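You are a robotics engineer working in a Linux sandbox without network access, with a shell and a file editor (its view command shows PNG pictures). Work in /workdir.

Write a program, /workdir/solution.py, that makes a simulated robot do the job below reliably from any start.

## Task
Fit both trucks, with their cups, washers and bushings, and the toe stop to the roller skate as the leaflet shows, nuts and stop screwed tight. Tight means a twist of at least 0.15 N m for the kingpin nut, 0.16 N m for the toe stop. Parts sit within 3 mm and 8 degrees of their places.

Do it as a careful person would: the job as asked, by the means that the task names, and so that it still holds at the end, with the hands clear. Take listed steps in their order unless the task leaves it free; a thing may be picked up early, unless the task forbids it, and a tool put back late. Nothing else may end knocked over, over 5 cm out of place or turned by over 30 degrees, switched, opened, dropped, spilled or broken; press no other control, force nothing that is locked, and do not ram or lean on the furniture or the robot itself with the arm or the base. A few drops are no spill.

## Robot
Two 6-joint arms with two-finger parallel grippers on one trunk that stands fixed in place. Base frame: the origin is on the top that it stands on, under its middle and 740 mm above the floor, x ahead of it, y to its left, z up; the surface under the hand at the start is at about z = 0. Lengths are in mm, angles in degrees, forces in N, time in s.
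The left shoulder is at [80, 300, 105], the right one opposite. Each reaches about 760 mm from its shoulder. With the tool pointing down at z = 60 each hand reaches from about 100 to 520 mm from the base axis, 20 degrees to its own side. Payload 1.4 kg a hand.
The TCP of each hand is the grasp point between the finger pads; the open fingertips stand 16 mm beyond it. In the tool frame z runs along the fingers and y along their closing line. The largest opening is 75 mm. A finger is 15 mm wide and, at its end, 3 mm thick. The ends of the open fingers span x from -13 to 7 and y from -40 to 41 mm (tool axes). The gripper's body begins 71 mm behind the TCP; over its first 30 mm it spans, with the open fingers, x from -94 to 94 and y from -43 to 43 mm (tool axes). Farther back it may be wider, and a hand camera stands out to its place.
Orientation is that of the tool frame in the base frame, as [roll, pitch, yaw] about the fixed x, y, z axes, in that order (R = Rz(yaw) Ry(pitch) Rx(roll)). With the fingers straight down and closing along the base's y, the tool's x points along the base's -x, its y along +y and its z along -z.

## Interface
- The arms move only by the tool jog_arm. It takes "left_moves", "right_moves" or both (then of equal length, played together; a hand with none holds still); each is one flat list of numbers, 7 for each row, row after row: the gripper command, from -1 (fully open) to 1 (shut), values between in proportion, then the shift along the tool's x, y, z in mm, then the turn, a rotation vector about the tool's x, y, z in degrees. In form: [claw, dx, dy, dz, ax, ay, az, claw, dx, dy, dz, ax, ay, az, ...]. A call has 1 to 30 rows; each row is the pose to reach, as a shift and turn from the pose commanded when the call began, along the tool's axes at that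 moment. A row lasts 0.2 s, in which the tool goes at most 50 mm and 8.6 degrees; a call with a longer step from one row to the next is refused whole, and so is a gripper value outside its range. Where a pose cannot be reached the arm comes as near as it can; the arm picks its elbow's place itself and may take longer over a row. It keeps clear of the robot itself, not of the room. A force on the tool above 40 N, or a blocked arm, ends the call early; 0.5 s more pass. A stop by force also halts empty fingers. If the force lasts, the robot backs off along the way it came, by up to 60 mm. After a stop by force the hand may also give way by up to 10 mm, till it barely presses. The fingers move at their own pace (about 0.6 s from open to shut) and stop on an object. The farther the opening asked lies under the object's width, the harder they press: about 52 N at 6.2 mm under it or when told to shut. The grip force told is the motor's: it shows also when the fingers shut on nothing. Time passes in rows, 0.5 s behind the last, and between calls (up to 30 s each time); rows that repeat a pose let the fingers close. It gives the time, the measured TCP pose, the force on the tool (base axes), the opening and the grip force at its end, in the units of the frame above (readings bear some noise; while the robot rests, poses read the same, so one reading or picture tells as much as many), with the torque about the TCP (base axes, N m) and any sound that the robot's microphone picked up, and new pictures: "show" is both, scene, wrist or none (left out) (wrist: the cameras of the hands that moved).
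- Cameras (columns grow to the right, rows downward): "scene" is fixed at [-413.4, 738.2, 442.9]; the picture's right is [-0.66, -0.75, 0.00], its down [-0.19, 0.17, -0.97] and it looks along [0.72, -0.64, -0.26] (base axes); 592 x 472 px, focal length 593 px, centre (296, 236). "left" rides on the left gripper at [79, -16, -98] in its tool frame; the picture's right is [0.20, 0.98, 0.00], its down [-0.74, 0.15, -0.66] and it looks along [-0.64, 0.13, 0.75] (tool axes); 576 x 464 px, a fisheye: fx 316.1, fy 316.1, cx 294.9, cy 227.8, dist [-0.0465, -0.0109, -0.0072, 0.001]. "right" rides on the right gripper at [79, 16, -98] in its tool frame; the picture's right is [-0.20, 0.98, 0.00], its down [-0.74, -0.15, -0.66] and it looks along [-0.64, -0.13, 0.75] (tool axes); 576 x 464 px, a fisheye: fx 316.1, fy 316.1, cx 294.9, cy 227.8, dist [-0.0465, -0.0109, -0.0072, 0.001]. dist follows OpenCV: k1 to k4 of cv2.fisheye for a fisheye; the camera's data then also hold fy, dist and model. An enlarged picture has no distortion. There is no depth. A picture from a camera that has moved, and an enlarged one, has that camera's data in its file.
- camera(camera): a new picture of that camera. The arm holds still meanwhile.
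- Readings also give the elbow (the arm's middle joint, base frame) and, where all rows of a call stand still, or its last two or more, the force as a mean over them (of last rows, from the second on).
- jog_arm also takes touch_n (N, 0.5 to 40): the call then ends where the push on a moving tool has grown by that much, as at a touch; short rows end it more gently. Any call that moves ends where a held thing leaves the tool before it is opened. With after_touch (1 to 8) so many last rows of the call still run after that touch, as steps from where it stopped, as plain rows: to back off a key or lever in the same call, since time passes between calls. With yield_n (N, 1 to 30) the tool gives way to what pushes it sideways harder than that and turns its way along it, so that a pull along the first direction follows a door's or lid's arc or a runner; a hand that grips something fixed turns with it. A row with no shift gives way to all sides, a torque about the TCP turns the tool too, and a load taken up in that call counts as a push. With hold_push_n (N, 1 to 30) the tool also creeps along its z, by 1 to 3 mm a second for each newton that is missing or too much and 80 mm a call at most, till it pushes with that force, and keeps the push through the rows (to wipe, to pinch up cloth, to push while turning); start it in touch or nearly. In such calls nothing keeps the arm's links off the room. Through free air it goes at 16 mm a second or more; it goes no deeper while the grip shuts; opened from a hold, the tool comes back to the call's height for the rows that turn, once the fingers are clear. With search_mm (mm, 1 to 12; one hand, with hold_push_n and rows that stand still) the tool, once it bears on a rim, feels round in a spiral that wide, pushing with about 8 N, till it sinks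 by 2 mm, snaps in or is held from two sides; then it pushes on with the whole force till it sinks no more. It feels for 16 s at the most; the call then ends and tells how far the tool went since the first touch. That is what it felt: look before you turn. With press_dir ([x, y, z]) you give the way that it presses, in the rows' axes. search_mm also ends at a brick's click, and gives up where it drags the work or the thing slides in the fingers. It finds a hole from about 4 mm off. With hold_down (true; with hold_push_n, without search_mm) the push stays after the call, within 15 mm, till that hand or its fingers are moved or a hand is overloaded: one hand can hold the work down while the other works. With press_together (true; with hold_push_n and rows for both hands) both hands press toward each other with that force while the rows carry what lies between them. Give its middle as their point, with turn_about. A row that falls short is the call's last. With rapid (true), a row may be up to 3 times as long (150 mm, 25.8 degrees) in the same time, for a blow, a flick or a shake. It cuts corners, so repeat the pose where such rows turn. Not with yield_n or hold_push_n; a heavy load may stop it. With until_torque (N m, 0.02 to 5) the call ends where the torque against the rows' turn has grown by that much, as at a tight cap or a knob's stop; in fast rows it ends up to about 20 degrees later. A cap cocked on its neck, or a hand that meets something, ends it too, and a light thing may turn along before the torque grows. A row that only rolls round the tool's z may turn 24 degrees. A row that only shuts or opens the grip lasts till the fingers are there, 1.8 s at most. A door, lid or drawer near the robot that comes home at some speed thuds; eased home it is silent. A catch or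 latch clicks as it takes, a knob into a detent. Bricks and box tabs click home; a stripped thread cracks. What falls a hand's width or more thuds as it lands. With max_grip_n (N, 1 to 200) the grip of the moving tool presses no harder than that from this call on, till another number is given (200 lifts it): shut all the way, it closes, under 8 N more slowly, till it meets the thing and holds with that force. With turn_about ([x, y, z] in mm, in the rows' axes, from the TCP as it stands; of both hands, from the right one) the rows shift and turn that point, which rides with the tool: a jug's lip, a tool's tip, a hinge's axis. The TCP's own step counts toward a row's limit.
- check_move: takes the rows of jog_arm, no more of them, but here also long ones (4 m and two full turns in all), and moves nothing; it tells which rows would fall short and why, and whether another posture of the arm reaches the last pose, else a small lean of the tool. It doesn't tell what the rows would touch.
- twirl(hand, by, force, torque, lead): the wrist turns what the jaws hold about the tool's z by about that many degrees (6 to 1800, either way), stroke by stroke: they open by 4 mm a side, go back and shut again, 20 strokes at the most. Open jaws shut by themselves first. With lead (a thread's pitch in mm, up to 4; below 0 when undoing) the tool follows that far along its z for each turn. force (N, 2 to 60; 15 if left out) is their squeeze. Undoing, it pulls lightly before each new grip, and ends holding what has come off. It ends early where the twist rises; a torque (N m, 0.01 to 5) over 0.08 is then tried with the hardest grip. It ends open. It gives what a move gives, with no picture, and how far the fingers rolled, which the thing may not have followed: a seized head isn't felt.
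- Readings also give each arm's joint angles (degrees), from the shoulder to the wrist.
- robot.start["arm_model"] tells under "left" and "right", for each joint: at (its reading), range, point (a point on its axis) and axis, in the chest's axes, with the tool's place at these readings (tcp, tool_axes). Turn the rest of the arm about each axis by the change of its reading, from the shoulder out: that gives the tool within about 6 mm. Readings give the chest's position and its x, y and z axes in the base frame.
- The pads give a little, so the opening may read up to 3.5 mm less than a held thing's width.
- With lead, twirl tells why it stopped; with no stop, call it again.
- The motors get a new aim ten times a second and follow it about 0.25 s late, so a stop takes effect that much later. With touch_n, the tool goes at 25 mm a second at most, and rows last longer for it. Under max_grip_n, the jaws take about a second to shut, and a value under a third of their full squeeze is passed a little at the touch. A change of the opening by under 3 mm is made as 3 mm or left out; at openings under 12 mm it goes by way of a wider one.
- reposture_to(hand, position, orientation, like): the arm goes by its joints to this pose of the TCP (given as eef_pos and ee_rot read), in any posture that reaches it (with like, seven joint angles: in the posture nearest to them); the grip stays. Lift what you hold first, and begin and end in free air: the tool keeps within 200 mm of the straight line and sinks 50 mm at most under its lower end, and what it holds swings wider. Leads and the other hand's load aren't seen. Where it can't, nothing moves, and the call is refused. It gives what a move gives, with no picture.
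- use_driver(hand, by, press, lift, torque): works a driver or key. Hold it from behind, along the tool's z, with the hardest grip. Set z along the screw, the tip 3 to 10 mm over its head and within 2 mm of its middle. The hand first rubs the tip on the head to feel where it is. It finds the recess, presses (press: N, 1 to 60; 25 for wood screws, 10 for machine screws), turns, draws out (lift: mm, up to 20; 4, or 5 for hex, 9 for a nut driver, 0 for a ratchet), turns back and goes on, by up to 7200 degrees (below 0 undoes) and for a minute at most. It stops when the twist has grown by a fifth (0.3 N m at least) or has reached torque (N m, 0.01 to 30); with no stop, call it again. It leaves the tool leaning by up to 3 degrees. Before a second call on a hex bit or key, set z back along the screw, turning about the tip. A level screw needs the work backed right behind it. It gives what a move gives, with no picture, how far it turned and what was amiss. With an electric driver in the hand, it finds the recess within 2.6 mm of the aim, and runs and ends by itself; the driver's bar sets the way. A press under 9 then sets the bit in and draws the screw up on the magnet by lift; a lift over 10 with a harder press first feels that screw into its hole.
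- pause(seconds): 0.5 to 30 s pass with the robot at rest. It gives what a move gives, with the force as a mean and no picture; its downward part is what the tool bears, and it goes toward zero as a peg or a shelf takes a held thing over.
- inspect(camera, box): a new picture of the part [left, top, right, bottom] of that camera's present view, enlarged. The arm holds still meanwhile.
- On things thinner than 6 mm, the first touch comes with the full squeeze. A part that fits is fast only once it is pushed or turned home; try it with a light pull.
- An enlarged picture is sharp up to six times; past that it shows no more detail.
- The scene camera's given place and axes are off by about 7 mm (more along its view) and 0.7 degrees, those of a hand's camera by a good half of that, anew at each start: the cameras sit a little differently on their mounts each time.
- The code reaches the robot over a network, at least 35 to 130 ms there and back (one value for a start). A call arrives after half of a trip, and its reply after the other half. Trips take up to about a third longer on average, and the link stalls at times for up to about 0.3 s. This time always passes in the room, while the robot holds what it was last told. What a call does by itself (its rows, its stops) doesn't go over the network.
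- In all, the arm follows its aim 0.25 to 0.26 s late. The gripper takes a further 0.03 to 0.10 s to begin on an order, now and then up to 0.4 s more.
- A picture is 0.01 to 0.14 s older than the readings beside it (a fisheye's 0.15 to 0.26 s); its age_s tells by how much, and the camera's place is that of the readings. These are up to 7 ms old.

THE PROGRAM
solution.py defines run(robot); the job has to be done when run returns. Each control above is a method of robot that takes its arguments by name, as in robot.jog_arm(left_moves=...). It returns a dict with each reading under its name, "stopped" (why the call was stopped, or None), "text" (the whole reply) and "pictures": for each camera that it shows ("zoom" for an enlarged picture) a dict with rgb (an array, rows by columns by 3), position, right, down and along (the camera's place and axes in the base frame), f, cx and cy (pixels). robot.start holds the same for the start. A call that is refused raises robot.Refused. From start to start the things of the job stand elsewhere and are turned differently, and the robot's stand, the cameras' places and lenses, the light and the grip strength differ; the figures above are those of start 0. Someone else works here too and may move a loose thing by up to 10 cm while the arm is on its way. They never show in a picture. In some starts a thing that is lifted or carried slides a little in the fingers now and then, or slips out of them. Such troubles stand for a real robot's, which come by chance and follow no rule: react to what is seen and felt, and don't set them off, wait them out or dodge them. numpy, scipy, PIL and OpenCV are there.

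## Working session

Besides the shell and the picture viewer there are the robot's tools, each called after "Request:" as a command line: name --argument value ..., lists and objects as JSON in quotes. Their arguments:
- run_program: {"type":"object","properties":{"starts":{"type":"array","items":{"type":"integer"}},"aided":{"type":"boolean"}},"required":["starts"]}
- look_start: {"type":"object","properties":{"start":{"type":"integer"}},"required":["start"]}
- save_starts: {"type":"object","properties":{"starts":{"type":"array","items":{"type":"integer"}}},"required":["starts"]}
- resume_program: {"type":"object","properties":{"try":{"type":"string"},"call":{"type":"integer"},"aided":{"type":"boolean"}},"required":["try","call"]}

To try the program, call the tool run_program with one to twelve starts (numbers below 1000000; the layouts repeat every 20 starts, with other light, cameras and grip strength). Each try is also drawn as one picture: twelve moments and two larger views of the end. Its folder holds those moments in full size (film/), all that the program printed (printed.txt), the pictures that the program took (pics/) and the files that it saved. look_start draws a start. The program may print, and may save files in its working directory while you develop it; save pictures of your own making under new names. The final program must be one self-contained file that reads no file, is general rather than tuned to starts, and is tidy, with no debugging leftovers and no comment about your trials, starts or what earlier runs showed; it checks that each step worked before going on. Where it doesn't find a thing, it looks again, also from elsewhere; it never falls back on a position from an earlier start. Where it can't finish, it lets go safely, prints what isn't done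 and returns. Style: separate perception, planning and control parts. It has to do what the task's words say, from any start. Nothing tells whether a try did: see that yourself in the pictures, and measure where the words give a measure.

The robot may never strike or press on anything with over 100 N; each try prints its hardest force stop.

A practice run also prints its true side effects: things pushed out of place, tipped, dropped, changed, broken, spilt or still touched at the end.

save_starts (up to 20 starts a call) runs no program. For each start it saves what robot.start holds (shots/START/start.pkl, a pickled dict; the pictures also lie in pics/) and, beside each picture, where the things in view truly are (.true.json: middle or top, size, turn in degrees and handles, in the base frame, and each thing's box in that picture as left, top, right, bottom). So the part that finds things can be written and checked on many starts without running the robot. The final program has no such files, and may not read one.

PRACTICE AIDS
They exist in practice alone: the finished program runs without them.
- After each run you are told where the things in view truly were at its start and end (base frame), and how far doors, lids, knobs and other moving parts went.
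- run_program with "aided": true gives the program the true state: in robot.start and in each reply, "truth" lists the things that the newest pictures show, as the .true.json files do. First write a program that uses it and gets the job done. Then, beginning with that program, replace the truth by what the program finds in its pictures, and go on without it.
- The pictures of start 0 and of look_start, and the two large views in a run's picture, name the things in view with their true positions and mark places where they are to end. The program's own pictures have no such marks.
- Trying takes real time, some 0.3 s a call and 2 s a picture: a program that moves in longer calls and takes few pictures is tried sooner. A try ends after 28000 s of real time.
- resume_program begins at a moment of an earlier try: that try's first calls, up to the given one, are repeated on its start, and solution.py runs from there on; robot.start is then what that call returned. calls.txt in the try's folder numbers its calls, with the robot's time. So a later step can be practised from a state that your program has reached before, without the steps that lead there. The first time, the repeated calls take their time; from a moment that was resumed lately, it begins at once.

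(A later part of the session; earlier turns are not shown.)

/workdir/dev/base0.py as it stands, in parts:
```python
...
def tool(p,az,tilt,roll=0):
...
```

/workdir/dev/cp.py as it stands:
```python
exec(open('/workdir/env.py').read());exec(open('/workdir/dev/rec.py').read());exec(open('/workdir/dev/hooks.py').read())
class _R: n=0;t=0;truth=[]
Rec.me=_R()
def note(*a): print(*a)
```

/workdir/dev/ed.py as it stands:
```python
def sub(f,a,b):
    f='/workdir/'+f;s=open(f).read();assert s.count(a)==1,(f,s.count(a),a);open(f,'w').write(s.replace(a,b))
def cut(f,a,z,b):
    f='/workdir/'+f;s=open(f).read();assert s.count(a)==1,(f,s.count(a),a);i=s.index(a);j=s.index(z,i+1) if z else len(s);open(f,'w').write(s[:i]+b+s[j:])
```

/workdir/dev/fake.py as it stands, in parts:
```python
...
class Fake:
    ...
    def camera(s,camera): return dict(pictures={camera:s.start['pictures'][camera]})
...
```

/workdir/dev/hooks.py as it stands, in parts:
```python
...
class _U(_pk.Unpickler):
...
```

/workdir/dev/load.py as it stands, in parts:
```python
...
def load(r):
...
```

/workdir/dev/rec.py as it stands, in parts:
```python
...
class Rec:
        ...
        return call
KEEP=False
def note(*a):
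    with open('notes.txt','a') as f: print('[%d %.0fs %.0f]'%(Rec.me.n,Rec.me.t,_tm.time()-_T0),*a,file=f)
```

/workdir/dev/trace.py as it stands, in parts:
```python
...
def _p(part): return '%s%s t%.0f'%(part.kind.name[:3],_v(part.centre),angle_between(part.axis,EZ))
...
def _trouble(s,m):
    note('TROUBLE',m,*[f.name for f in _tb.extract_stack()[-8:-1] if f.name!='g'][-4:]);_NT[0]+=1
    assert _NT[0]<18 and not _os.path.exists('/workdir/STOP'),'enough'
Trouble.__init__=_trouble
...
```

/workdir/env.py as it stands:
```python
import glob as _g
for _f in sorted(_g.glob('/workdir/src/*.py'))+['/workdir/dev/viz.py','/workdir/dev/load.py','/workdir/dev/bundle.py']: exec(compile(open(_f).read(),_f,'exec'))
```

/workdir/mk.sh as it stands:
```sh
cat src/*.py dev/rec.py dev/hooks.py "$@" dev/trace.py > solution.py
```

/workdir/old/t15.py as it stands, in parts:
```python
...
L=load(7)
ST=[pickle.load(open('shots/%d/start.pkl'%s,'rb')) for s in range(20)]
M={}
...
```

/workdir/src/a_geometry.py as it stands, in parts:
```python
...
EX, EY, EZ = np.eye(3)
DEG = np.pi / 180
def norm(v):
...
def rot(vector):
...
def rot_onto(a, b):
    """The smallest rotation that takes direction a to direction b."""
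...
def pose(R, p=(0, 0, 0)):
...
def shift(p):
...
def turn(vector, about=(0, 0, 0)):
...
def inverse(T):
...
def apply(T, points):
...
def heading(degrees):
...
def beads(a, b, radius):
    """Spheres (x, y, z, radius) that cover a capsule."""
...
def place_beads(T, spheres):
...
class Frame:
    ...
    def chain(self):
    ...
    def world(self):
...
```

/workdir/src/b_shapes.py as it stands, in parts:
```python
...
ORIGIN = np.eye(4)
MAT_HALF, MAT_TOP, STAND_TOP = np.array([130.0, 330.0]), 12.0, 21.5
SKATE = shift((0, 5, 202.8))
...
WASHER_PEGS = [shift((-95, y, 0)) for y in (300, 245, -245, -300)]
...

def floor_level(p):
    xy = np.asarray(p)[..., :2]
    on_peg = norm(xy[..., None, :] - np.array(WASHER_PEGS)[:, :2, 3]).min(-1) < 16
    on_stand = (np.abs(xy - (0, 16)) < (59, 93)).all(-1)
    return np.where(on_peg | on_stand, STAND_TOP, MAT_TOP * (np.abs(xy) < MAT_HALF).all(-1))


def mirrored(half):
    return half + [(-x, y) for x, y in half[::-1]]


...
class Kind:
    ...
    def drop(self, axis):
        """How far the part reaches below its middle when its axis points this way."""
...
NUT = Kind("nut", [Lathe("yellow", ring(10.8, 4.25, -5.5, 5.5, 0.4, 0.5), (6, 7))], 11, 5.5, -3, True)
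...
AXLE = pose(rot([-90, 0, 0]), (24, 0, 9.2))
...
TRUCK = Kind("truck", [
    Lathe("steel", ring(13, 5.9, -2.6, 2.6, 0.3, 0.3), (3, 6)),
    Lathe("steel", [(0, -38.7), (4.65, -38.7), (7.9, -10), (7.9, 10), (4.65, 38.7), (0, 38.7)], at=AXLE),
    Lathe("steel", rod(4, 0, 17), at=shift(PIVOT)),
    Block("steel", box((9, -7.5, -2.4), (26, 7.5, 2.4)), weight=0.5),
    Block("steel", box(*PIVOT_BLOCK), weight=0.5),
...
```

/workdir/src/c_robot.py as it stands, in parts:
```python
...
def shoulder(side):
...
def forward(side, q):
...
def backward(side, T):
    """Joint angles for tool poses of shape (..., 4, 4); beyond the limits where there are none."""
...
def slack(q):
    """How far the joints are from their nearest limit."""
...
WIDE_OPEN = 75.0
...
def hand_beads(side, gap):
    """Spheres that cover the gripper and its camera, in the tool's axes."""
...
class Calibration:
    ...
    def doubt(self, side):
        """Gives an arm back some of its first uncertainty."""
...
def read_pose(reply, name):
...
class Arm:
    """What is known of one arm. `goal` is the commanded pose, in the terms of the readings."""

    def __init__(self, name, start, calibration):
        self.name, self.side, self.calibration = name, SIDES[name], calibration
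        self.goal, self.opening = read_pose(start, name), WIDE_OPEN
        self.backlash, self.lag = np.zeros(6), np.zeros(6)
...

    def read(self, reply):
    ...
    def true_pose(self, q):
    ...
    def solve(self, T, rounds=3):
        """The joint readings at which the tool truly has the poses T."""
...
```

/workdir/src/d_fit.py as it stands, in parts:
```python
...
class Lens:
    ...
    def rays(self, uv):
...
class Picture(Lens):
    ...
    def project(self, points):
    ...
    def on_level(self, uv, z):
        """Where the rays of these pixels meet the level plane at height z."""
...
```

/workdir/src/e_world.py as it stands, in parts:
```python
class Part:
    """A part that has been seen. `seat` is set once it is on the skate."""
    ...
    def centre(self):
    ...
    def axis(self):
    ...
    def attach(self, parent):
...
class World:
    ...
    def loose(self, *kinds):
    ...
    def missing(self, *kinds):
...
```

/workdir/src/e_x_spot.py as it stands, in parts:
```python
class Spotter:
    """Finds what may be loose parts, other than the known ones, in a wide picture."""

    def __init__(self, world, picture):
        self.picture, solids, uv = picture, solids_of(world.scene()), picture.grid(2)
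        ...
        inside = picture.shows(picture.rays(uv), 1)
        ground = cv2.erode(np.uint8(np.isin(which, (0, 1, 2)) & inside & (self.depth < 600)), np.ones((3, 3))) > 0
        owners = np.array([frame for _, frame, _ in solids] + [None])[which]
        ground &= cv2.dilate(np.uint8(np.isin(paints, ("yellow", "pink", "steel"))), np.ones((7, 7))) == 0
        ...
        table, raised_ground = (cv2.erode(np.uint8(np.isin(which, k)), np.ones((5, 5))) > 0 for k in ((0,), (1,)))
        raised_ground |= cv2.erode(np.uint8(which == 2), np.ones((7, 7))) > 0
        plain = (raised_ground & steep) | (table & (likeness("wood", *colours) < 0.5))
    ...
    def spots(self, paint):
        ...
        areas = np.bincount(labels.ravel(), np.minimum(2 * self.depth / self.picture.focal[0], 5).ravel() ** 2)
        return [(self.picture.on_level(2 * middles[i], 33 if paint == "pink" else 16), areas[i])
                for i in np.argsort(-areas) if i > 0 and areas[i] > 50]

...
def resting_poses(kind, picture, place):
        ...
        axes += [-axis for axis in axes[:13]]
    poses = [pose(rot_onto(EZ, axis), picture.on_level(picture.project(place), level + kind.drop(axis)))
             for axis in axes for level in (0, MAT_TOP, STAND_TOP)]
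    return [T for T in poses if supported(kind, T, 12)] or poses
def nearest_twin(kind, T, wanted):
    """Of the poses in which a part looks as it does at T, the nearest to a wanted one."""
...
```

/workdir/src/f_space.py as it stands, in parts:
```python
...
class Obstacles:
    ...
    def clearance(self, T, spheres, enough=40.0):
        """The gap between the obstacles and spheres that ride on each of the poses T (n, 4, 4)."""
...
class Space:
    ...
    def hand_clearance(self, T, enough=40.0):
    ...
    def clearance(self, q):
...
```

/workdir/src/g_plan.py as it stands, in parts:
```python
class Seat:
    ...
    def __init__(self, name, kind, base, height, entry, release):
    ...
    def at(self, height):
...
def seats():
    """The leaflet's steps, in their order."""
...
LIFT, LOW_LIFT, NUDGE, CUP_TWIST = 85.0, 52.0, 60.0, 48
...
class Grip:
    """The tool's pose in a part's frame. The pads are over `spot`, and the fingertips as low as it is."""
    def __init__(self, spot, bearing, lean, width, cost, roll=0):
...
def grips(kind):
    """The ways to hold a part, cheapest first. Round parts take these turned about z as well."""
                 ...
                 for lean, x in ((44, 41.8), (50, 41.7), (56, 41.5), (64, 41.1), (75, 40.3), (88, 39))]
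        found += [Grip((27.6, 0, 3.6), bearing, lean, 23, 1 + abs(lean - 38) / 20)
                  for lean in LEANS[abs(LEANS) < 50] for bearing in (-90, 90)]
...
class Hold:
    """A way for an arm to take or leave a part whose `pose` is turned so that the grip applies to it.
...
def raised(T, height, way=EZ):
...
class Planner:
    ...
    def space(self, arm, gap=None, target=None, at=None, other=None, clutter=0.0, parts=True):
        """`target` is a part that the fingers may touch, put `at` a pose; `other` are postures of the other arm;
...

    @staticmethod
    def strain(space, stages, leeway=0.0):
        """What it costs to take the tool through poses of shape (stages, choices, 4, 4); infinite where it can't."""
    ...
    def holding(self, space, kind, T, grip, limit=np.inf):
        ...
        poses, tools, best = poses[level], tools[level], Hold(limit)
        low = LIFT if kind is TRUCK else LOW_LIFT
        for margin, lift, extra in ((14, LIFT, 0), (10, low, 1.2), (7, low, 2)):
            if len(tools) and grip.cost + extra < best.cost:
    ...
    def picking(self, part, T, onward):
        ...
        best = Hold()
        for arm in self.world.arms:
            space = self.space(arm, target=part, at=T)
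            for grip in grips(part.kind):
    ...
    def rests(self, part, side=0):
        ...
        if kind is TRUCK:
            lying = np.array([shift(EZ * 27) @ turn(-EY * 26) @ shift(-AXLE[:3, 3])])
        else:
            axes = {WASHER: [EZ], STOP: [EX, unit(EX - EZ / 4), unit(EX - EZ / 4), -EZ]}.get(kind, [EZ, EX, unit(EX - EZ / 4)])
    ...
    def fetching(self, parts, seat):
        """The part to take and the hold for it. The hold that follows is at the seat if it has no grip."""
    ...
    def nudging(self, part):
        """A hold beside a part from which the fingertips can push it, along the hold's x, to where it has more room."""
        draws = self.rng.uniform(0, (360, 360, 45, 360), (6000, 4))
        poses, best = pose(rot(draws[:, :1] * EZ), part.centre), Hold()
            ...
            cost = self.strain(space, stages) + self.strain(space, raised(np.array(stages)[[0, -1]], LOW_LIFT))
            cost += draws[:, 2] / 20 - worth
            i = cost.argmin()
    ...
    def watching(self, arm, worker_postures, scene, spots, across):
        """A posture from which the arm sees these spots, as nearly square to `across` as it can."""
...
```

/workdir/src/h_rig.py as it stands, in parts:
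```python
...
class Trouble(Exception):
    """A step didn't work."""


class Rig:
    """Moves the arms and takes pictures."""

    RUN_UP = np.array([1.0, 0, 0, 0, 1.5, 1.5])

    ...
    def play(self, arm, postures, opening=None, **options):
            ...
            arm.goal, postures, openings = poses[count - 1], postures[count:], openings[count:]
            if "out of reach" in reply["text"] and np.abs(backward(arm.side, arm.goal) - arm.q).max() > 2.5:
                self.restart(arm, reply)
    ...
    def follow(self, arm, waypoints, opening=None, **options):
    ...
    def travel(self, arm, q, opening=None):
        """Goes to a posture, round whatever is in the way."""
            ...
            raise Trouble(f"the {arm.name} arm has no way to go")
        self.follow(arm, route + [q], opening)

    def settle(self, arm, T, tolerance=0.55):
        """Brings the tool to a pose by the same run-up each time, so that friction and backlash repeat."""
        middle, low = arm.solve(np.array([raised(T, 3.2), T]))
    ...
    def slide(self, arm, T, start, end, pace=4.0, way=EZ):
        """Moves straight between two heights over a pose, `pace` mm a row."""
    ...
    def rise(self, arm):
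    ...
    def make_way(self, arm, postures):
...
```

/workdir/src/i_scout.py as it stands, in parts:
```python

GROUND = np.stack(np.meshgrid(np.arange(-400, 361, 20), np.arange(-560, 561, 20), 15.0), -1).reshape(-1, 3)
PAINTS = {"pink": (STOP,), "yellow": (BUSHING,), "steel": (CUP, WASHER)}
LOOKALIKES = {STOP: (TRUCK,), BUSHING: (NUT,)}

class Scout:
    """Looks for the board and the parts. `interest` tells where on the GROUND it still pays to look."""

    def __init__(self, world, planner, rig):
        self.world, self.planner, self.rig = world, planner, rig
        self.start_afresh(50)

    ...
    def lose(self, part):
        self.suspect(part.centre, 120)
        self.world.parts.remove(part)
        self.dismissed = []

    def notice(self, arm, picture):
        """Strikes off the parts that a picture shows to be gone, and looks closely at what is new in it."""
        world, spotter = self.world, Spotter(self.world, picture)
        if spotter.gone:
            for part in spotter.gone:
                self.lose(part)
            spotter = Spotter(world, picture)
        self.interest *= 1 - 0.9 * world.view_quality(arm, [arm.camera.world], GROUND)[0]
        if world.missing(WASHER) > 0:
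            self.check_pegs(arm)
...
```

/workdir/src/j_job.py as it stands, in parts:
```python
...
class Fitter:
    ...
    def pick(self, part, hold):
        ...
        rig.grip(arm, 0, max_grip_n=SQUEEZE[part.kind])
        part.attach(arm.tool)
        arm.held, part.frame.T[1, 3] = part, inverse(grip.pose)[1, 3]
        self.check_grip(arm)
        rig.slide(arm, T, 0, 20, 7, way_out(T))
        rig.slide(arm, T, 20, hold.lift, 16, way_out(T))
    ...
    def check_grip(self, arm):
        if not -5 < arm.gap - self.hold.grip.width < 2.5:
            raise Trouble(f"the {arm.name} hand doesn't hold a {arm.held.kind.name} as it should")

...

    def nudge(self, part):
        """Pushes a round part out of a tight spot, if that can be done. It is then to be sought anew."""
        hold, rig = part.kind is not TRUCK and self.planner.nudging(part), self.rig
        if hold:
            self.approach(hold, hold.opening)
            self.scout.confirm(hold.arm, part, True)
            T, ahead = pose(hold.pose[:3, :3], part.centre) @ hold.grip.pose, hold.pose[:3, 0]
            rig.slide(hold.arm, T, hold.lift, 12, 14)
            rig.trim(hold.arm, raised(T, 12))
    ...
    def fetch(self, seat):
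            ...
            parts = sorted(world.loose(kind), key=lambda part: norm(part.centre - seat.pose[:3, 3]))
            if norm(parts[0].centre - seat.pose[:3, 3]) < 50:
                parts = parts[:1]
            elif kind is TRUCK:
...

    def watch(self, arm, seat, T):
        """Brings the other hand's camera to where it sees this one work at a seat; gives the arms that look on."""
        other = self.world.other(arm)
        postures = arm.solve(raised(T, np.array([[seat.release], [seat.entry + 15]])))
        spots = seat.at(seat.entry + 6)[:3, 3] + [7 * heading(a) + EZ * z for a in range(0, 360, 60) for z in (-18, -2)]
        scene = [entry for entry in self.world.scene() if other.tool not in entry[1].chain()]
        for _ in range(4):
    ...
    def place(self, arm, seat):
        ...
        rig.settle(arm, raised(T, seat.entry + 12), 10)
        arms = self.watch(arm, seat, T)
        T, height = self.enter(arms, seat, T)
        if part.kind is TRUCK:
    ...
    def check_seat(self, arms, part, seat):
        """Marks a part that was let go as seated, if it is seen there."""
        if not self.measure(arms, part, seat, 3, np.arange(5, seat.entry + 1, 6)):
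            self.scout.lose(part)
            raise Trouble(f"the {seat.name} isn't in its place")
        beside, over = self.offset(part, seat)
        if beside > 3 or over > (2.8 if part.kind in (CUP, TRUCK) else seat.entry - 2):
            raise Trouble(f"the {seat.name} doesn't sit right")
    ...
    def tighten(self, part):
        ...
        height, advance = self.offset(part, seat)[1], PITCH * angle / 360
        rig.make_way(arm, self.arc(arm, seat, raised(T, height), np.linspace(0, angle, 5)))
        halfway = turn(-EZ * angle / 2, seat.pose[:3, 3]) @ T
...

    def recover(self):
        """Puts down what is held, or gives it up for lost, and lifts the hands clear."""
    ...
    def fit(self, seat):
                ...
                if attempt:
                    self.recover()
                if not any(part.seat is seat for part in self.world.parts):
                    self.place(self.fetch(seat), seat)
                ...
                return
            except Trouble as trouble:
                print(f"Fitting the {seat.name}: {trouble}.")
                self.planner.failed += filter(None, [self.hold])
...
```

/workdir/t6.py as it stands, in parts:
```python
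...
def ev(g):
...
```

```bash
cd /workdir && cat > e1.py <<'E'
exec(open('dev/ed.py').read())
sub('src/g_plan.py',"""        found += [Grip((27.6, 0, 3.6), bearing""","""        found += [Grip((x, 0, z), 0, -lean, 15, 3)
                  for lean, x, z in ((45, 36.5, -9), (55, 37.5, -9), (65, 39, -8), (75, 40.5, -3), (88, 39.5, -3))]
        found += [Grip((27.6, 0, 3.6), bearing""")
# resync
cut('src/h_rig.py',"""            if "out of reach" in reply["text"] and""","""    @staticmethod
    def glide""",'''            if "out of reach" in reply["text"]:
                arm.adrift = True
                if np.abs(backward(arm.side, arm.goal) - arm.q).max() > 2.5:
                    arm.goal = forward(arm.side, arm.q)
                    self.restart(arm)
                    return "out of reach"
        return None

    def restart(self, arm):
        """Makes sure of the commanded pose after the arm has fallen short of one."""
        T = forward(arm.side, arm.q)
        angles = Rotation.from_matrix(T[:3, :3]).as_euler("xyz", degrees=True)
        with contextlib.suppress(self.robot.Refused):
            arm.read(self.robot.reposture_to(hand=arm.name, position=T[:3, 3].tolist(), orientation=angles.tolist()))
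            arm.goal, arm.adrift = T, False

''')
sub('src/h_rig.py',"""        self.follow(arm, route + [q], opening)
""","""        self.follow(arm, route + [q], opening)
        if arm.adrift:
            self.restart(arm)
""")
sub('src/c_robot.py',"self.goal, self.opening = read_pose(start, name), WIDE_OPEN","self.goal, self.adrift, self.opening = read_pose(start, name), False, WIDE_OPEN")
sub('src/c_robot.py','''`goal` is the commanded pose, in the terms of the readings."""''','''`goal` is the commanded pose, in the terms of the readings; `adrift`, it is in doubt."""''')
cut('src/j_job.py',"    def watch(self, arm, seat, T):","    @staticmethod\n    def seated_tool",'''    def watch(self, arm, part, seat, postures, heights=()):
        """Brings the other hand's camera, clear of this arm's postures, to where it sees a part at a seat.

        Gives both arms if that worked.
        """
        other = self.world.other(arm)
        spots = seat.at(seat.entry + 6)[:3, 3] + [7 * heading(a) + EZ * z for a in range(0, 360, 60) for z in (-18, -2)]
        scene = [entry for entry in self.world.scene() if other.tool not in entry[1].chain()]
        for _ in range(4):
            q = self.planner.watching(other, postures, scene, spots, spots.mean(0) - arm.camera.world[:3, 3])
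            with contextlib.suppress(Trouble):
                if q is not None:
                    self.rig.travel(other, q, WIDE_OPEN)
                    if other in self.measure([arm, other], part, seat, 6, heights):
                        return [arm, other]
            if arm.held:
                self.check_grip(arm)
        return []

''')
sub('src/j_job.py',"""        arms = self.watch(arm, seat, T)
""","""        postures = arm.solve(raised(T, np.array([[seat.release], [seat.entry + 15]])))
        arms = self.watch(arm, part, seat, postures) or self.measure([arm], part, seat, 6) or [arm]
""")
sub('src/j_job.py',"""        if not self.measure(arms, part, seat, 3, np.arange(5, seat.entry + 1, 6)):
            self.scout.lose(part)
            raise Trouble(f"the {seat.name} isn't in its place")
        beside, over = self.offset(part, seat)
""","""        heights = np.arange(5, seat.entry + 1, 6)
        seen = self.measure(arms, part, seat, 3, heights) or self.watch(arms[0], part, seat, arms[0].q, heights)
        beside, over = self.offset(part, seat)
        if not seen or over < -4:
            self.scout.lose(part)
            raise Trouble(f"the {seat.name} isn't in its place")
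""")
cut('src/j_job.py',"        rig.make_way(arm, self.arc(arm, seat, raised(T, height), np.linspace(0, angle, 5)))","    def recover(self):",'''        postures = np.array(self.arc(arm, seat, raised(T, height), np.linspace(0, angle, 7)))
        rig.make_way(arm, postures)
        halfway = turn(-EZ * angle / 2, seat.pose[:3, 3]) @ T
        rig.travel(arm, arm.solve(raised(halfway, height + 25)), 2 * seat.kind.radius + 13)
        arm.lag, arms, drags, met, former = np.zeros(6), [arm], [0.07], [], np.inf
        self.measure(arms, part, seat, 3)
        rig.slide(arm, halfway, height + 25, height, 8)
        while True:
            if not self.measure(arms, part, seat, 2):
                arms = self.watch(arm, part, seat, postures) or [arm]
            height = max(self.offset(part, seat)[1], -0.5)
            if met[-2:] == [True, True]:
                break
            if height > former - 0.5 or len(met) > 14:
                raise Trouble(f"the {seat.name} doesn't get tight")
            count = 0 if any(met) else min(int((height - 0.6) / advance), 8)
            former = height if count > 5 else np.inf
            for _ in range(count):
                height -= advance
                drags.append(self.stroke(arm, seat, raised(T, height), angle))
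            if count < 4:
                limit = np.median(drags) + TIGHT
                met.append(self.stroke(arm, seat, raised(T, height), angle, limit) >= limit)
            part.frame.T = nearest_twin(part.kind, seat.at(height), part.frame.T)
        rig.grip(arm, 2 * seat.kind.radius + 13, 1)
        rig.follow(arm, self.arc(arm, seat, raised(T, height), np.linspace(self.turned(arm, T), angle / 2, 6)))
        rig.slide(arm, halfway, height, 30, 8)
        if height > 2.5:
            raise Trouble(f"the {seat.name} jams before it is down")

''')
E
python3 e1.py; cat > t7.py <<'E'
exec(open('dev/cp.py').read())
import time,sys
from multiprocessing import Pool
def job(a):
    run,cp,seed=a
    n,f=_U(open('runs/%s/cp_%04d.pkl'%(run,cp),'rb')).load()
    rng=np.random.default_rng(seed);seat=seats()[6];P=f.planner
    part=max(f.world.loose(TRUCK),key=lambda p:p.centre[1]) if seed else None
    if part is None or part.centre[1]<0: part=Part(TRUCK,ORIGIN);f.world.parts.append(part)
    B=shift(EZ*27)@turn(-EY*125)@shift(-AXLE[:3,3])
    if seed==0:
        T=pose(rot(EZ*32))@B;T[:2,3]=(126.9,463.4)
    else:
        while 1:
            p=rng.uniform((-150,50,0),(130,470,0));p[2]=floor_level(p);T=pose(rot(EZ*rng.uniform(0,360)),p)@B
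            if P.space(f.world.arms[0],target=part).things.clearance(T[None],TRUCK.beads)[0]>-3: break
    part.frame.T=T;out=[seed,part.centre.round(),round(np.arctan2(T[1,1],T[0,1])/DEG-90)];t=time.time()
    for i in range(4):
        _,h=P.fetching([part],seat)
        if not h: out.append('FAIL');break
        out.append('%s l%d c%.0f'%(h.arm.name[0],h.grip.lean,h.cost))
        if h.then.grip is None: break
        part.frame.T=h.then.pose
    return out+['%.0fs'%(time.time()-t)]
with Pool(2) as p:
    for r in p.imap(job,[('021_start79',246,s) for s in range(12)]): print(*r,flush=True)
E
export OMP_NUM_THREADS=1 OPENBLAS_NUM_THREADS=1; timeout 560 python3 t7.py
```

```text
0 [127. 463.  13.] 32 FAIL 8s
1 [ 14. 442.  13.] -18 l l88 c8 1s
2 [ 38. 363.  13.] 20 FAIL 0s
3 [ -9. 291.  25.] -16 FAIL 1s
4 [133. 275.  25.] 29 l l-65 c14 l l56 c4 9s
5 [ 71. 410.  13.] -257 FAIL 1s
6 [-156.  146.   13.] -204 FAIL 1s
7 [ 28. 448.  13.] 81 l l88 c7 1s
8 [-53. 444.  13.] -76 FAIL 1s
9 [ 69. 424.  13.] -29 l l75 c7 1s
10 [-42. 470.  13.] -238 FAIL 1s
11 [-94. 455.  13.] 47 FAIL 1s
```

```bash
cd /workdir && cat > t8.py <<'E'
src=open('t7.py').read()
src=src.replace("    for i in range(4):","""    arm=f.world.arms[0];sp=P.space(arm,target=part,at=T);sp.hand=hand_beads(1,25)
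    for g in grips(TRUCK):
        t=T@g.pose
        if t[2,2]<-0.3 and abs(t[2,1])<.55:
            S=raised(t,np.array([0,12,35,85])[:,None]);q=arm.solve(S)
            out.append('\\n   l%d q%s slack %s hand %s'%(g.lean,q[0].round(),slack(q).round(),sp.hand_clearance(S).round(1)))
    for i in range(0):""").replace("range(12)","(0,2,3,5,8)")
exec(src)
E
export OMP_NUM_THREADS=1 OPENBLAS_NUM_THREADS=1; python3 t8.py
```

```text
multiprocessing.pool.RemoteTraceback: 
"""
Traceback (most recent call last):
  File "<string>", line 30, in job
TypeError: only length-1 arrays can be converted to Python scalars
"""

The above exception was the direct cause of the following exception:

Traceback (most recent call last):
  File "/workdir/t8.py", line 9, in <module>
    exec(src)
    ~~~~^^^^^
  File "<string>", line 32, in <module>
TypeError: only length-1 arrays can be converted to Python scalars
```

```bash
cd /workdir && sed -i 's/    for i in range(0):"""/    t=0\n    for i in range(0):"""/' t8.py; export OMP_NUM_THREADS=1 OPENBLAS_NUM_THREADS=1; python3 t8.py
```

```text
0 [127. 463.  13.] 32 
   l56 q[  -7.   22.  177.  -83.  114. -171.] slack [-53. -53. -53. -53.] hand [-18.3  -6.3  16.7  40. ] 
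   l64 q[  -8.    1.  174.  -50.  112. -168.] slack [-50. -50. -50. -50.] hand [-6.1  5.9 25.3 40. ] 
   l75 q[ -10.  -12.  165.  -18.  108. -166.] slack [-48. -48. -48. -48.] hand [ 1.9  8.6 25.3 40. ] 
   l88 q[ -12.  -14.  152.    9.  103. -164.] slack [-46. -46. -46. -46.] hand [ 1.8  8.5 25.2 40. ] 
   l-55 q[-11. -11. 165. -40. 110.   7.] slack [-11.  -9.  -6.   3.] hand [-18.4  -6.4  16.6  40. ] 
   l-65 q[-13. -15. 156. -18. 107.   9.] slack [-2.  0.  4. 14.] hand [ 2.4  8.2 24.  40. ] 
   l-75 q[-15. -13. 146.  -0. 104.  11.] slack [ 8. 10. 14. 23.] hand [ 2.4  8.9 25.8 40. ] 
   l-88 q[-17.  -5. 132.  19. 100.  11.] slack [22. 24. 28. 38.] hand [ 2.3  8.8 25.7 40. ] 1798987680s
2 [ 38. 363.  13.] 20 
   l56 q[  34. -108.  192.   43.  139. -153.] slack [-38. -36. -35. -35.] hand [-30.3 -20.3 -11.2  38.8] 
   l64 q[  31.  -73.  186.   22.  133. -149.] slack [-32. -31. -31. -31.] hand [-22.8 -18.    5.   40. ] 
   l75 q[  24.  -62.  177.   28.  122. -148.] slack [-30. -30. -30. -31.] hand [-7.   5.  21.6 40. ] 
   l88 q[  15.  -50.  166.   35.  110. -151.] slack [-33. -34. -34. -34.] hand [ 1.8  8.5 25.2 40. ] 
   l-55 q[ 17. -66. 178.   5. 125.  14.] slack [-24. -21. -16.  -4.] hand [-30.4 -18.6 -12.2  36. ] 
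   l-65 q[ 11. -56. 169.  13. 117.  17.] slack [-15. -12.  -7.   4.] hand [-12.5  -7.7  13.3  40. ] 
   l-75 q[  7. -47. 161.  21. 111.  18.] slack [-7. -4.  1. 12.] hand [ 2.4  8.9 25.8 40. ] 
   l-88 q[  1. -34. 150.  30. 103.  16.] slack [ 4.  6. 11. 23.] hand [ 2.3  8.8 25.7 40. ] 1798987680s
3 [ -9. 291.  25.] -16 
   l56 q[-69. -98. 182.  84.  24. 104.] slack [-28. -26. -21. -11.] hand [-18.3  -6.3  11.3  40. ] 
   l64 q[ -47. -114.  177.   80.   40.  135.] slack [-26. -21. -21. -24.] hand [-6.1  5.9 22.4 40. ] 
   l75 q[ -18. -101.  172.   66.   66.  156.] slack [-38. -38. -39. -39.] hand [ 1.9  8.6 25.3 40. ] 
   l88 q[ -2. -77. 165.  58.  81. 165.] slack [-47. -47. -47. -47.] hand [ 1.8  8.5 25.2 40. ] 
   l-55 q[  -5. -103.  173.   43.   71.   -8.] slack [-19. -17. -12.  -1.] hand [-13.6 -13.1   5.5  40. ] 
   l-65 q[  1. -83. 167.  38.  78.  -8.] slack [-13. -11.  -5.   6.] hand [-5.  7. 24. 40.] 
   l-75 q[  5. -68. 161.  40.  82.  -7.] slack [-7. -4.  1. 13.] hand [ 2.4  8.9 25.8 40. ] 
   l-88 q[  8. -50. 152.  43.  86.  -6.] slack [ 2.  4. 10. 22.] hand [ 2.3  8.8 25.7 40. ] 1798987680s
5 [ 71. 410.  13.] -257 
   l56 q[ 21.  50.  95.  92. 141. -30.] slack [ -4.  -5.  -9. -18.] hand [-30.3 -18.3   4.7  40. ] 
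   l64 q[ 20.  43.  98.  85. 137. -38.] slack [  3.   1.  -3. -12.] hand [-18.1  -6.1  16.9  40. ] 
   l75 q[ 18.  35. 102.  77. 131. -48.] slack [11.  9.  5. -5.] hand [-0.3  8.6 25.3 40. ] 
   l88 q[ 15.  25. 106.  70. 122. -58.] slack [18. 16. 11.  1.] hand [ 1.8  8.5 25.2 40. ] 
   l-55 q[ 16.  36.  98. 100. 146. 146.] slack [-28. -28. -29. -29.] hand [-28.6 -18.4   4.6  40. ] 
   l-65 q[ 13.  28. 102.  89. 142. 133.] slack [-15. -15. -15. -19.] hand [-4.8  7.2 24.  40. ] 
   l-75 q[ 10.  22. 105.  80. 136. 122.] slack [ -4.  -4.  -4. -11.] hand [ 2.4  8.9 25.8 40. ] 
   l-88 q[  3.  14. 109.  71. 126. 109.] slack [ 9.  9.  9. -2.] hand [ 2.3  8.8 25.7 40. ] 1798987680s
8 [-53. 444.  13.] -76 
   l56 q[-71.  49. 101.  97.  60.  14.] slack [ -9. -11. -15. -23.] hand [-61.4 -49.4 -48.1  -3.3] 
   l64 q[-70.  42. 103.  92.  62.  19.] slack [ -4.  -6. -10. -19.] hand [-44.4 -49.  -34.    8.9] 
   l75 q[-69.  32. 108.  85.  65.  25.] slack [  3.   1.  -4. -14.] hand [-46.  -34.  -23.2  26.7] 
   l88 q[-66.  21. 113.  77.  70.  32.] slack [11.  8.  3. -8.] hand [-23.2 -23.2  -1.5  40. ] 
   l-55 q[ -67.   33.  107.  107.   56. -165.] slack [-47. -47. -47. -47.] hand [-36.8 -38.1 -53.4  -3.4] 
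   l-65 q[ -64.   24.  111.  100.   58. -157.] slack [-39. -39. -39. -39.] hand [-50.3 -50.8 -27.8  22.2] 
   l-75 q[ -62.   17.  114.   93.   60. -150.] slack [-32. -32. -32. -31.] hand [-39. -27.  -4.  40.] 
   l-88 q[ -56.    5.  120.   83.   65. -139.] slack [-21. -21. -21. -20.] hand [-7.5  4.5 25.7 40. ] 1798987680s
```

```bash
cd /workdir && cat >> t6.py <<'E'
print()
for b,s in ((180,1),(0,-1)):
  for lean in (100,110,120):
    best=[]
    for x in np.arange(34,46,0.5):
        for z in np.arange(-10,4,1.0):
            gap,a=ev(Grip((x,0,z),b,s*lean,15,0))
            if gap>1.5: best.append((a,x,z,round(gap,1)))
    print(b,lean,sorted(best)[-2:])
E
python3 t6.py | sed 's/np.float64//g' | tail -6
```

```text
180 100 [((72.0), (37.5), (-5.0), 1.5), ((74.5), (38.0), (-3.0), 1.6)]
180 110 [((78.0), (37.5), (-2.0), 1.8), ((78.5), (37.0), (-3.0), 1.7)]
180 120 [((79.5), (37.5), (0.0), 1.7), ((81.25), (37.0), (-1.0), 1.7)]
0 100 [((73.75), (38.5), (-1.0), 1.7), ((74.5), (38.5), (0.0), 1.5)]
0 110 [((78.25), (38.5), (1.0), 1.6), ((78.5), (38.0), (-1.0), 1.8)]
0 120 [((78.0), (38.5), (1.0), 1.8), ((79.0), (38.0), (0.0), 1.8)]
```

```bash
cd /workdir && cat > e1.py <<'E'
exec(open('dev/ed.py').read())
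sub('src/g_plan.py',"""        found += [Grip((x, 0, z), 0, -lean, 15, 3)
                  for lean, x, z in ((45, 36.5, -9), (55, 37.5, -9), (65, 39, -8), (75, 40.5, -3), (88, 39.5, -3))]
""","""        found += [Grip((x, 0, z), 0, -lean, 15, 3)
                  for lean, x, z in ((55, 37.5, -9), (65, 39, -8), (75, 40.5, -3), (88, 39.5, -3))]
        found += [Grip((38.3, 0, -1), bearing, sign * lean, 15, 3)
                  for lean in (100, 110, 120) for bearing, sign in ((180, 1), (0, -1))]
""")
sub('src/g_plan.py',"""        low = LIFT if kind is TRUCK else LOW_LIFT
        for margin, lift, extra in ((14, LIFT, 0), (10, low, 1.2), (7, low, 2)):""","""        low = LIFT if kind is TRUCK and T[2, 2] > 0.7 else LOW_LIFT
        for margin, lift, extra in ((14, LIFT, 0), (10, low, 1.2), (7, low, 2)):""")
sub('src/g_plan.py',"""            lying = np.array([shift(EZ * 27) @ turn(-EY * 26) @ shift(-AXLE[:3, 3])])
""","""            lying = np.array([shift(EZ * height) @ turn(-EY * tilt) @ shift(-AXLE[:3, 3])
                              for tilt, height in ((26, 27), (58, 38))[:1 + int(part.axis[2] < 0.3)]])
""")
E
python3 e1.py; export OMP_NUM_THREADS=1 OPENBLAS_NUM_THREADS=1; sed -i 's/        part.frame.T=h.then.pose/        T=h.then.pose\n        if T[2,2]<.7: T=raised(T,-11)@turn(EY*32,AXLE[:3,3]);out.append("t58")\n        part.frame.T=T/; s/range(12)/range(20)/' t7.py; timeout 560 python3 t7.py
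```

```text
0 [127. 463.  13.] 32 l l-88 c14 t58 l l56 c4 5s
1 [ 14. 442.  13.] -18 l l88 c8 1s
2 [ 38. 363.  13.] 20 l l-100 c15 t58 l l56 c4 8s
3 [ -9. 291.  25.] -16 FAIL 9s
4 [133. 275.  25.] 29 l l-88 c14 t58 l l56 c4 7s
5 [ 71. 410.  13.] -257 l l88 c9 0s
6 [-156.  146.   13.] -204 FAIL 1s
7 [ 28. 448.  13.] 81 l l88 c7 0s
8 [-53. 444.  13.] -76 FAIL 10s
9 [ 69. 424.  13.] -29 l l75 c7 1s
10 [-42. 470.  13.] -238 l l88 c9 0s
11 [-94. 455.  13.] 47 FAIL 1s
12 [-71. 467.  13.] 65 l l-100 c16 t58 l l56 c4 6s
13 [-107.  448.   13.] 1 l l-100 c16 t58 l l56 c4 7s
14 [ 96. 185.  25.] -50 l l-88 c14 t58 l l56 c4 6s
15 [ 64. 399.  13.] 16 l l-100 c15 t58 l l56 c4 7s
16 [ 38. 273.  25.] -97 l l88 c9 0s
17 [-106.  474.   13.] 13 l l-100 c15 t58 l l56 c4 7s
18 [-20. 362.  13.] 30 l l-100 c16 t58 l l56 c4 7s
19 [-12. 447.  13.] 22 FAIL 8s
```

```bash
cd /workdir && sed -n 10,36p src/d_fit.py; sed -n 106,142p src/d_fit.py
```

```text
def ramp(x, zero, one):
    return np.clip((x - zero) / (one - zero), 0, 1)


def likeness(paint, rg, gb, grey):
    """How well colours (log red/green, log green/blue, brightness) suit a paint, from 0 to 1."""
    if paint == "yellow":
        return ramp(gb - 0.5 * rg + 0.38 * ramp(grey, 190, 230), 0.38, 0.6) * ramp(rg, -0.15, -0.03)
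    if paint == "pink":
        return ramp(rg - gb, 0.2, 0.45) * ramp(gb, 0.05, -0.05)
    if paint == "teal":
        return ramp(rg, -0.17, -0.3)
    if paint == "mat":
        return ramp(rg - 0.4 * gb, -0.02, -0.06) * ramp(rg, -0.26, -0.18) * ramp(gb, 0.4, 0.28)
    if paint == "wood":
        return ramp(rg + gb, 0.18, 0.36) * ramp(gb, 0.08, 0.18) * ramp(gb - 0.5 * rg, 0.6, 0.4)
    if paint == "sole":
        return ramp(gb, 0.04, 0.12) * ramp(gb, 0.6, 0.45) * ramp(rg, -0.12, -0.04) * ramp(grey, 40, 70)
    plain = ramp(np.hypot(rg - 0.03, gb - 0.06), 0.5, 0.25)
    if paint == "white":
        return plain * ramp(grey, 40, 80) * ramp(rg - 0.4 * gb, -0.11, -0.06) * ramp(rg + gb, 0.48, 0.36)
    if paint in ("black", "finger"):
        return plain * ramp(grey, 170, 100)
    if paint == "steel":
        return np.maximum(plain, 0.5)
    return np.ones_like(rg)

    def scale(self, point):
        """Pixels to the millimetre at a point."""
        X = apply(inverse(self.camera.world), point)
        return self.focal[0] / (max(X[2], 30) if self.dist is None else norm(X))

    def on_level(self, uv, z):
        """Where the rays of these pixels meet the level plane at height z."""
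        C = self.camera.world
        rays = self.rays(uv) @ C[:3, :3].T
        return C[:3, 3] + rays * (z - C[2, 3]) / np.minimum(rays[..., 2:], -1e-3)


def solids_of(scene):
    """A scene lists (shape, frame), and a shape lists solids."""
    return [(solid, frame, frame.world @ solid.at) for shape, frame in scene for solid in shape]


def cast_rays(solids, eye, rays):
    """Depth and index of the first solid that each ray meets (-1 for none)."""
    nearest, which = np.full(len(rays), np.inf), np.full(len(rays), -1)
    for index, (solid, _, T) in enumerate(solids):
        toward = apply(T, solid.middle) - eye
        near = np.flatnonzero(toward @ toward - (rays @ toward) ** 2 <= solid.bound ** 2)
        if len(near):
            depth = solid.depth((eye - T[:3, 3]) @ T[:3, :3], rays[near] @ T[:3, :3])
            closer = depth < nearest[near]
            nearest[near[closer]], which[near[closer]] = depth[closer], index
    return nearest, which


def render(lens, camera, solids, uv):
    """Depth and index of the solid that each of these pixels shows."""
    C = camera.world
    found = cast_rays(solids, C[:3, 3], lens.rays(uv.reshape(-1, 2)) @ C[:3, :3].T)
    return [layer.reshape(uv.shape[:-1]) for layer in found]
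```

```bash
cd /workdir && cat > e1.py <<'E'
exec(open('dev/ed.py').read())
sub('src/b_shapes.py',"MAT_HALF, MAT_TOP, STAND_TOP = np.array([130.0, 330.0]), 12.0, 21.5","MAT_HALF, MAT_TOP, STAND_TOP, SKATE_TOP = np.array([130.0, 330.0]), 12.0, 21.5, 201.0")
cut('src/b_shapes.py',"def floor_level(p):","def mirrored",'''def floor_level(p):
    """The height of what lies under these points."""
    xy = p[..., :2]
    on_skate = (np.abs(xy - (0, -3)) < (44, 113)).all(-1) & (p[..., 2] > SKATE_TOP - 20)
    on_peg = norm(xy[..., None, :] - np.array(WASHER_PEGS)[:, :2, 3]).min(-1) < 16
    on_stand = (np.abs(xy - (0, 16)) < (59, 93)).all(-1)
    return np.select([on_skate, on_peg | on_stand, (np.abs(xy) < MAT_HALF).all(-1)], [SKATE_TOP, STAND_TOP, MAT_TOP])


''')
f='src/e_x_spot.py'
sub(f,"    def __init__(self, world, picture):","    def __init__(self, world, picture, skate_too):")
sub(f,"""        ground = cv2.erode(np.uint8(np.isin(which, (0, 1, 2)) & inside & (self.depth < 600)), np.ones((3, 3))) > 0
""","""        camera = picture.camera.world
        height = camera[2, 3] + np.minimum(self.depth, 600) * (picture.rays(uv) @ camera[2, :3])
        self.skate = np.isin(paints, ("black", "sole")) & (height > SKATE_TOP - 6) & skate_too
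        ground = (np.isin(which, (0, 1, 2)) | self.skate) & inside & (self.depth < 600)
        ground = cv2.erode(np.uint8(ground), np.ones((3, 3))) > 0
""")
sub(f,"cv2.erode(np.uint8(which == 2), np.ones((7, 7))) > 0","cv2.erode(np.uint8(paints == \"black\"), np.ones((7, 7))) > 0")
sub(f,"""        return [(self.picture.on_level(2 * middles[i], 33 if paint == "pink" else 16), areas[i])
""","""        aloft = np.bincount(labels.ravel(), self.skate.ravel() - 0.3) > 0
        levels = np.where(aloft, SKATE_TOP, 8) + (25 if paint == "pink" else 8)
        return [(self.picture.on_level(2 * middles[i], levels[i]), areas[i])
""")
sub(f,"""    poses = [pose(rot_onto(EZ, axis), picture.on_level(picture.project(place), level + kind.drop(axis)))
             for axis in axes for level in (0, MAT_TOP, STAND_TOP)]""","""    levels = (SKATE_TOP,) if place[2] > SKATE_TOP - 20 else (0, MAT_TOP, STAND_TOP)
    poses = [pose(rot_onto(EZ, axis), picture.on_level(picture.project(place), level + kind.drop(axis)))
             for axis in axes for level in levels]""")
f='src/i_scout.py'
sub(f,"""-1).reshape(-1, 3)
PAINTS""","""-1).reshape(-1, 3)
GROUND = np.r_[GROUND, list(itertools.product((-30, -10, 10, 30), range(-100, 101, 20), [SKATE_TOP + 8]))]
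PAINTS""")
sub(f,'''    """Looks for the board and the parts. `interest` tells where on the GROUND it still pays to look."""
''','''    """Looks for the board and the parts.

    `interest` tells where on the GROUND it still pays to look, and `fallen` what kind may lie on the skate.
    """
''')
sub(f,"        self.world, self.planner, self.rig = world, planner, rig\n","        self.world, self.planner, self.rig, self.fallen = world, planner, rig, None\n")
sub(f,"""        self.world.parts.remove(part)
        self.dismissed = []
""","""        self.world.parts.remove(part)
        self.dismissed = []
        if part.centre[2] > SKATE_TOP and (np.abs(part.centre[:2]) < (110, 180)).all():
            self.fallen = part.kind
""")
sub(f,"""        world, spotter = self.world, Spotter(self.world, picture)
        if spotter.gone:
            for part in spotter.gone:
                self.lose(part)
            spotter = Spotter(world, picture)
""","""        world = self.world
        if self.fallen and world.missing(self.fallen) <= 0:
            self.fallen = None
        spotter = Spotter(world, picture, bool(self.fallen))
        if spotter.gone:
            for part in spotter.gone:
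                self.lose(part)
            spotter = Spotter(world, picture, bool(self.fallen))
""")
sub(f,"""> 0:
                spotter = Spotter(world, picture)
""","""> 0:
                spotter = Spotter(world, picture, bool(self.fallen))
""")
f='src/j_job.py'
sub(f,"""        part.attach(arm.tool)
        arm.held, part.frame.T[1, 3] = part, inverse(grip.pose)[1, 3]
        self.check_grip(arm)
""","""        self.check_grip(arm)
        part.attach(arm.tool)
        arm.held, part.frame.T[1, 3] = part, inverse(grip.pose)[1, 3]
""")
sub(f,"doesn't hold a {arm.held.kind.name} as it should","doesn't hold the part as it should")
sub(f,"            if norm(parts[0].centre - seat.pose[:3, 3]) < 50:\n","            if parts[0].centre[2] > SKATE_TOP - 20:\n")
cut(f,"    def nudge(self, part):","            rig.slide(hold.arm, T, hold.lift, 12, 14)",'''    def nudge(self, part):
        """Pushes a part out of a tight spot, if that can be done. It is then to be sought anew."""
        hold, rig, believed = self.planner.nudging(part), self.rig, part.centre
        if hold:
            self.approach(hold, hold.opening)
            self.scout.confirm(hold.arm, part, True)
            T, ahead = shift(part.centre - believed) @ hold.pose @ hold.grip.pose, hold.pose[:3, 0]
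''')
cut(f,"    def recover(self):","        for arm in self.world.arms:\n            if arm.held:",'''    def recover(self, seat=None):
        """Lifts the hands clear and puts down what they still hold. What has slipped out may have dropped into its seat."""
        for arm in self.world.arms:
            part, over_seat = arm.held, False
            if part and (arm.gap < min(self.hold.grip.width - 5, 2) or arm.tool.T[2, 3] < 55):
                over_seat = seat and self.offset(part, seat)[0] < 20
                self.let_go(arm, self.hold.opening)
                if over_seat:
                    part.frame.T = nearest_twin(part.kind, seat.pose, part.frame.T)
                else:
                    self.scout.lose(part)
            elif not part and arm.opening == 0:
                self.rig.grip(arm, arm.gap + 10)
            with contextlib.suppress(Trouble):
                self.rig.rise(arm)
            if over_seat:
                self.check_seat([arm], part, seat)
''')
sub(f,"                    self.recover()\n                if not any","                    self.recover(seat)\n                if not any")
sub(f,"""            except Trouble as trouble:
                print(f"Fitting""","""            except MISHAPS as trouble:
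                print(f"Fitting""")
sub(f,"""        with contextlib.suppress(Trouble):
            self.recover()
""","""        with contextlib.suppress(*MISHAPS):
            self.recover()
""")
sub(f,"""    except Trouble as trouble:
        print(f"Stopping""","""    except MISHAPS as trouble:
        print(f"Stopping""")
sub('src/h_rig.py','''    """A step didn't work."""

''','''    """A step didn't work."""


# A fit to a picture that shows too little can fail in its arithmetic. That counts as trouble, too.
MISHAPS = Trouble, ArithmeticError, IndexError, ValueError, cv2.error

''')
cut('src/g_plan.py',"        draws = self.rng.uniform(0, (360, 360, 45, 360), (6000, 4))","            cost += draws[:, 2] / 20 - worth",'''        draws, best = self.rng.uniform(0, (360, 360, 45, 360), (6000, 4)), Hold()
        targets = self.rng.choice(place_beads(part.frame.T, part.kind.beads[:2]), len(draws))
        poses = pose(rot(draws[:, :1] * EZ), targets)
        path = np.array([raised(part.frame.T, NUDGE * share, poses[:, :3, 0]) for share in (0.4, 0.7, 1)])
        places, spot = path[..., :3, 3], (-part.kind.beads[0, 3] - 14, 0, -min(part.kind.half / 2, 3))
        bases = apply(self.world.calibration.base, np.array([shoulder(-1), shoulder(1)]))
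        room = self.space(self.world.arms[0], target=part).things.clearance(path.reshape(-1, 4, 4), part.kind.beads)
        reach = norm((places[-1, :, None] - bases)[..., :2]).min(1).clip(0, 300 if part.kind is TRUCK else 170)
        worth = room.reshape(3, -1).mean(0) / 5 + reach / 8
        worth[(floor_level(places) > floor_level(part.centre)).any(0)] = -np.inf
        tools = poses @ Grip(spot, *draws.T[1:3], 0, 0, draws[:, 3]).pose
        stages = np.array([raised(tools, NUDGE * share, poses[:, :3, 0]) for share in np.linspace(0, 1, 5)])
        for arm in self.world.arms:
            cost = self.strain(self.space(arm, 6), [raised(tools, height) for height in (0, 25, LOW_LIFT)])
            cost += self.strain(self.space(arm, 6, part), [*stages[::-1], *[raised(stages[-1], h) for h in (25, LOW_LIFT)]])
''')
sub('dev/trace.py',"_NT=[0]","MISHAPS=Trouble,\n_NT=[0]")
sub('dev/trace.py',"_NT[0]<18","_NT[0]<NMAX")
sub('dev/rec.py',"KEEP=False","KEEP=False\nNMAX=18")
E
python3 e1.py; export OMP_NUM_THREADS=1 OPENBLAS_NUM_THREADS=1; sed -i "s/        if not h: out.append('FAIL');break/        if not h: h=P.nudging(part);out+=['FAIL',h and (h.arm.name,round(h.cost),h.pose[:3,0].round(1),h.pose[:3,3].round())];break/; s/for s in range(20)/for s in (3,6,8,11,19)/" t7.py; timeout 560 python3 t7.py; cat t1.py | head -40
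```

```text
3 [ -9. 291.  25.] -16 FAIL ('left', -38, array([0.8, 0.7, 0. ]), array([-44., 243.,  39.])) 17s
6 [-156.  146.   13.] -204 FAIL ('left', -29, array([-0.6, -0.8,  0. ]), array([-114.,  187.,   27.])) 12s
8 [-53. 444.  13.] -76 FAIL ('left', -39, array([1. , 0.2, 0. ]), array([-112.,  451.,   27.])) 15s
11 [-94. 455.  13.] 47 FAIL ('left', -35, array([1., 0., 0.]), array([-149.,  478.,   27.])) 6s
19 [-12. 447.  13.] 22 FAIL ('left', -43, array([ 1. , -0.1,  0. ]), array([-12., 388.,  27.])) 15s
exec(open('dev/cp.py').read())
from multiprocessing import Pool
def layout(n,rng):
    D=glob.glob('runs/012_start%d'%n)+glob.glob('runs/013_start%d'%(n+20))+glob.glob('runs/009_start%d'%n);L=load(D[0]);B=np.r_[BOARDS[n],0];w=World(pickle.load(open('shots/%d/start.pkl'%n,'rb')));w.calibration.origin=shift(-B)
    for a in w.arms: a.refresh()
    for e in L[:3 if n==2 else 20]:
        for t in e['r'].get('truth',[]):
            k=NAMES.get(t['name']);c=t['centre']-B if k else 0
            if not k or any(norm(c-p.c)<5 for p in w.parts): continue
            if k is TRUCK: T=pose(rot(EZ*t['yaw'])@rot(-EY*t['tilt']),c)@shift((-13.5,0,0))
            else:
                d=(180 if c[0]<-130 else 90*np.sign(c[1])) if 20<t['tilt']<70 else rng.uniform(0,360);T=pose(rot(EZ*d)@rot(EY*t['tilt']),c)
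            p=Part(k,T);p.c=c;w.parts.append(p)
    return w
def job(n):
    w=layout(n,np.random.default_rng(n+int(sys.argv[1])));pl=Planner(w);out=[];t0=time.process_time()
    for seat in seats():
        s=''
        for k in range(3):
            P=[p for p in w.parts if p.kind is seat.kind and not p.seat]
            if seat.kind is TRUCK: P=sorted(P,key=lambda p:-p.c[1])[:1]
            if not P: s='-';break
            part,h=pl.fetching(P,seat)
            if not h: s+="FAIL"+str(bool(pl.nudging(part)));break
            s+='%s%.0f'%(h.arm.name[0],h.cost)+('CE'[h.grip.width>20] if seat.kind is TRUCK else '')
            if h.then.grip is None: break
            part.frame.T=h.then.pose;s+='>'
        if seat.threaded: a=pl.screwing(seat);s+='/%s%d'%(a[1].name[0],a[0])
        if P: part.seat=seat;part.frame.T=seat.pose
        out.append(s)
    return '%d %s %.0fs'%(n,' '.join(out),time.process_time()-t0)
if __name__=='__main__':
  with Pool(2) as P: print('\n'.join(P.map(job,[int(a) for a in sys.argv[2:]] or range(20),1)))
```

```bash
cd /workdir && cat > x7.py <<'E'

NMAX=45
_play=Rig.play;_INJ={'rng':None,'done':set(),'seat':None}
_place=Fitter.place
def _pl(s,arm,seat): _INJ['seat']=seat;return _place(s,arm,seat)
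Fitter.place=_pl
def _play1(s,arm,postures,opening=None,**o):
    names=[f.name for f in _tb.extract_stack()[-8:]]
    if arm.held and 'place' in names and 'travel' in names and _INJ['seat'].name not in _INJ['done']:
        rng=_INJ['rng']=_INJ['rng'] or np.random.default_rng(int(abs(sum(Rec.me.start['left_eef_pos']))*10))
        _INJ['done'].add(_INJ['seat'].name)
        if rng.uniform()<0.4:
            C=(arm.true_pose(np.array(postures))@arm.held.frame.T)[:,:3,3]
            over=(np.abs(C[:,:2])<(40,110)).all(1)&(C[:,2]>200)
            far=~(np.abs(C[:,:2])<(110,180)).all(1)
            pool=np.flatnonzero(far if arm.held.kind is TRUCK else over if rng.uniform()<0.45 else ~over)
            k=int(rng.choice(pool))+1 if len(pool) else 1
            _play(s,arm,postures[:k]);note('INJECT',_p(arm.held));_play(s,arm,[postures[k-1]]*2,arm.gap+(25 if arm.held.kind is TRUCK else 12));_play(s,arm,[postures[k-1]]*4,0)
            return 'injected'
    return _play(s,arm,postures,opening,**o)
Rig.play=_play1
E
cat > x8.py <<'E'

def run(robot):
    Rec.me.n,f=_U(open('/workdir/runs/021_start47/cp_0957.pkl','rb')).load()
    f.scout.fallen=None
    for a in f.world.arms: a.adrift=False
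    f.scout.fallen=NUT;f.world.missing=lambda *k:1;f.scout.look(f.world.arms[0]);del f.world.missing
    for seat in seats()[13:14]: f.fit(seat)
E
sh mk.sh x8.py; export OMP_NUM_THREADS=1 OPENBLAS_NUM_THREADS=1; timeout 300 python3 t1.py 0 18 1
```

```text
18 l3 r5 l1 r1 l1 l2 l14E>l4C r12C>r8E r2 FAILTrue l2 r2 l2/l114 r3/r108 r1/r102 70s
1 l2 r4 l1 r1 r0 r1 l15E>l4C r254E>r20E>r8E l1 l2 r2 r3 l2/l114 l3/r108 r2/r102 56s
```

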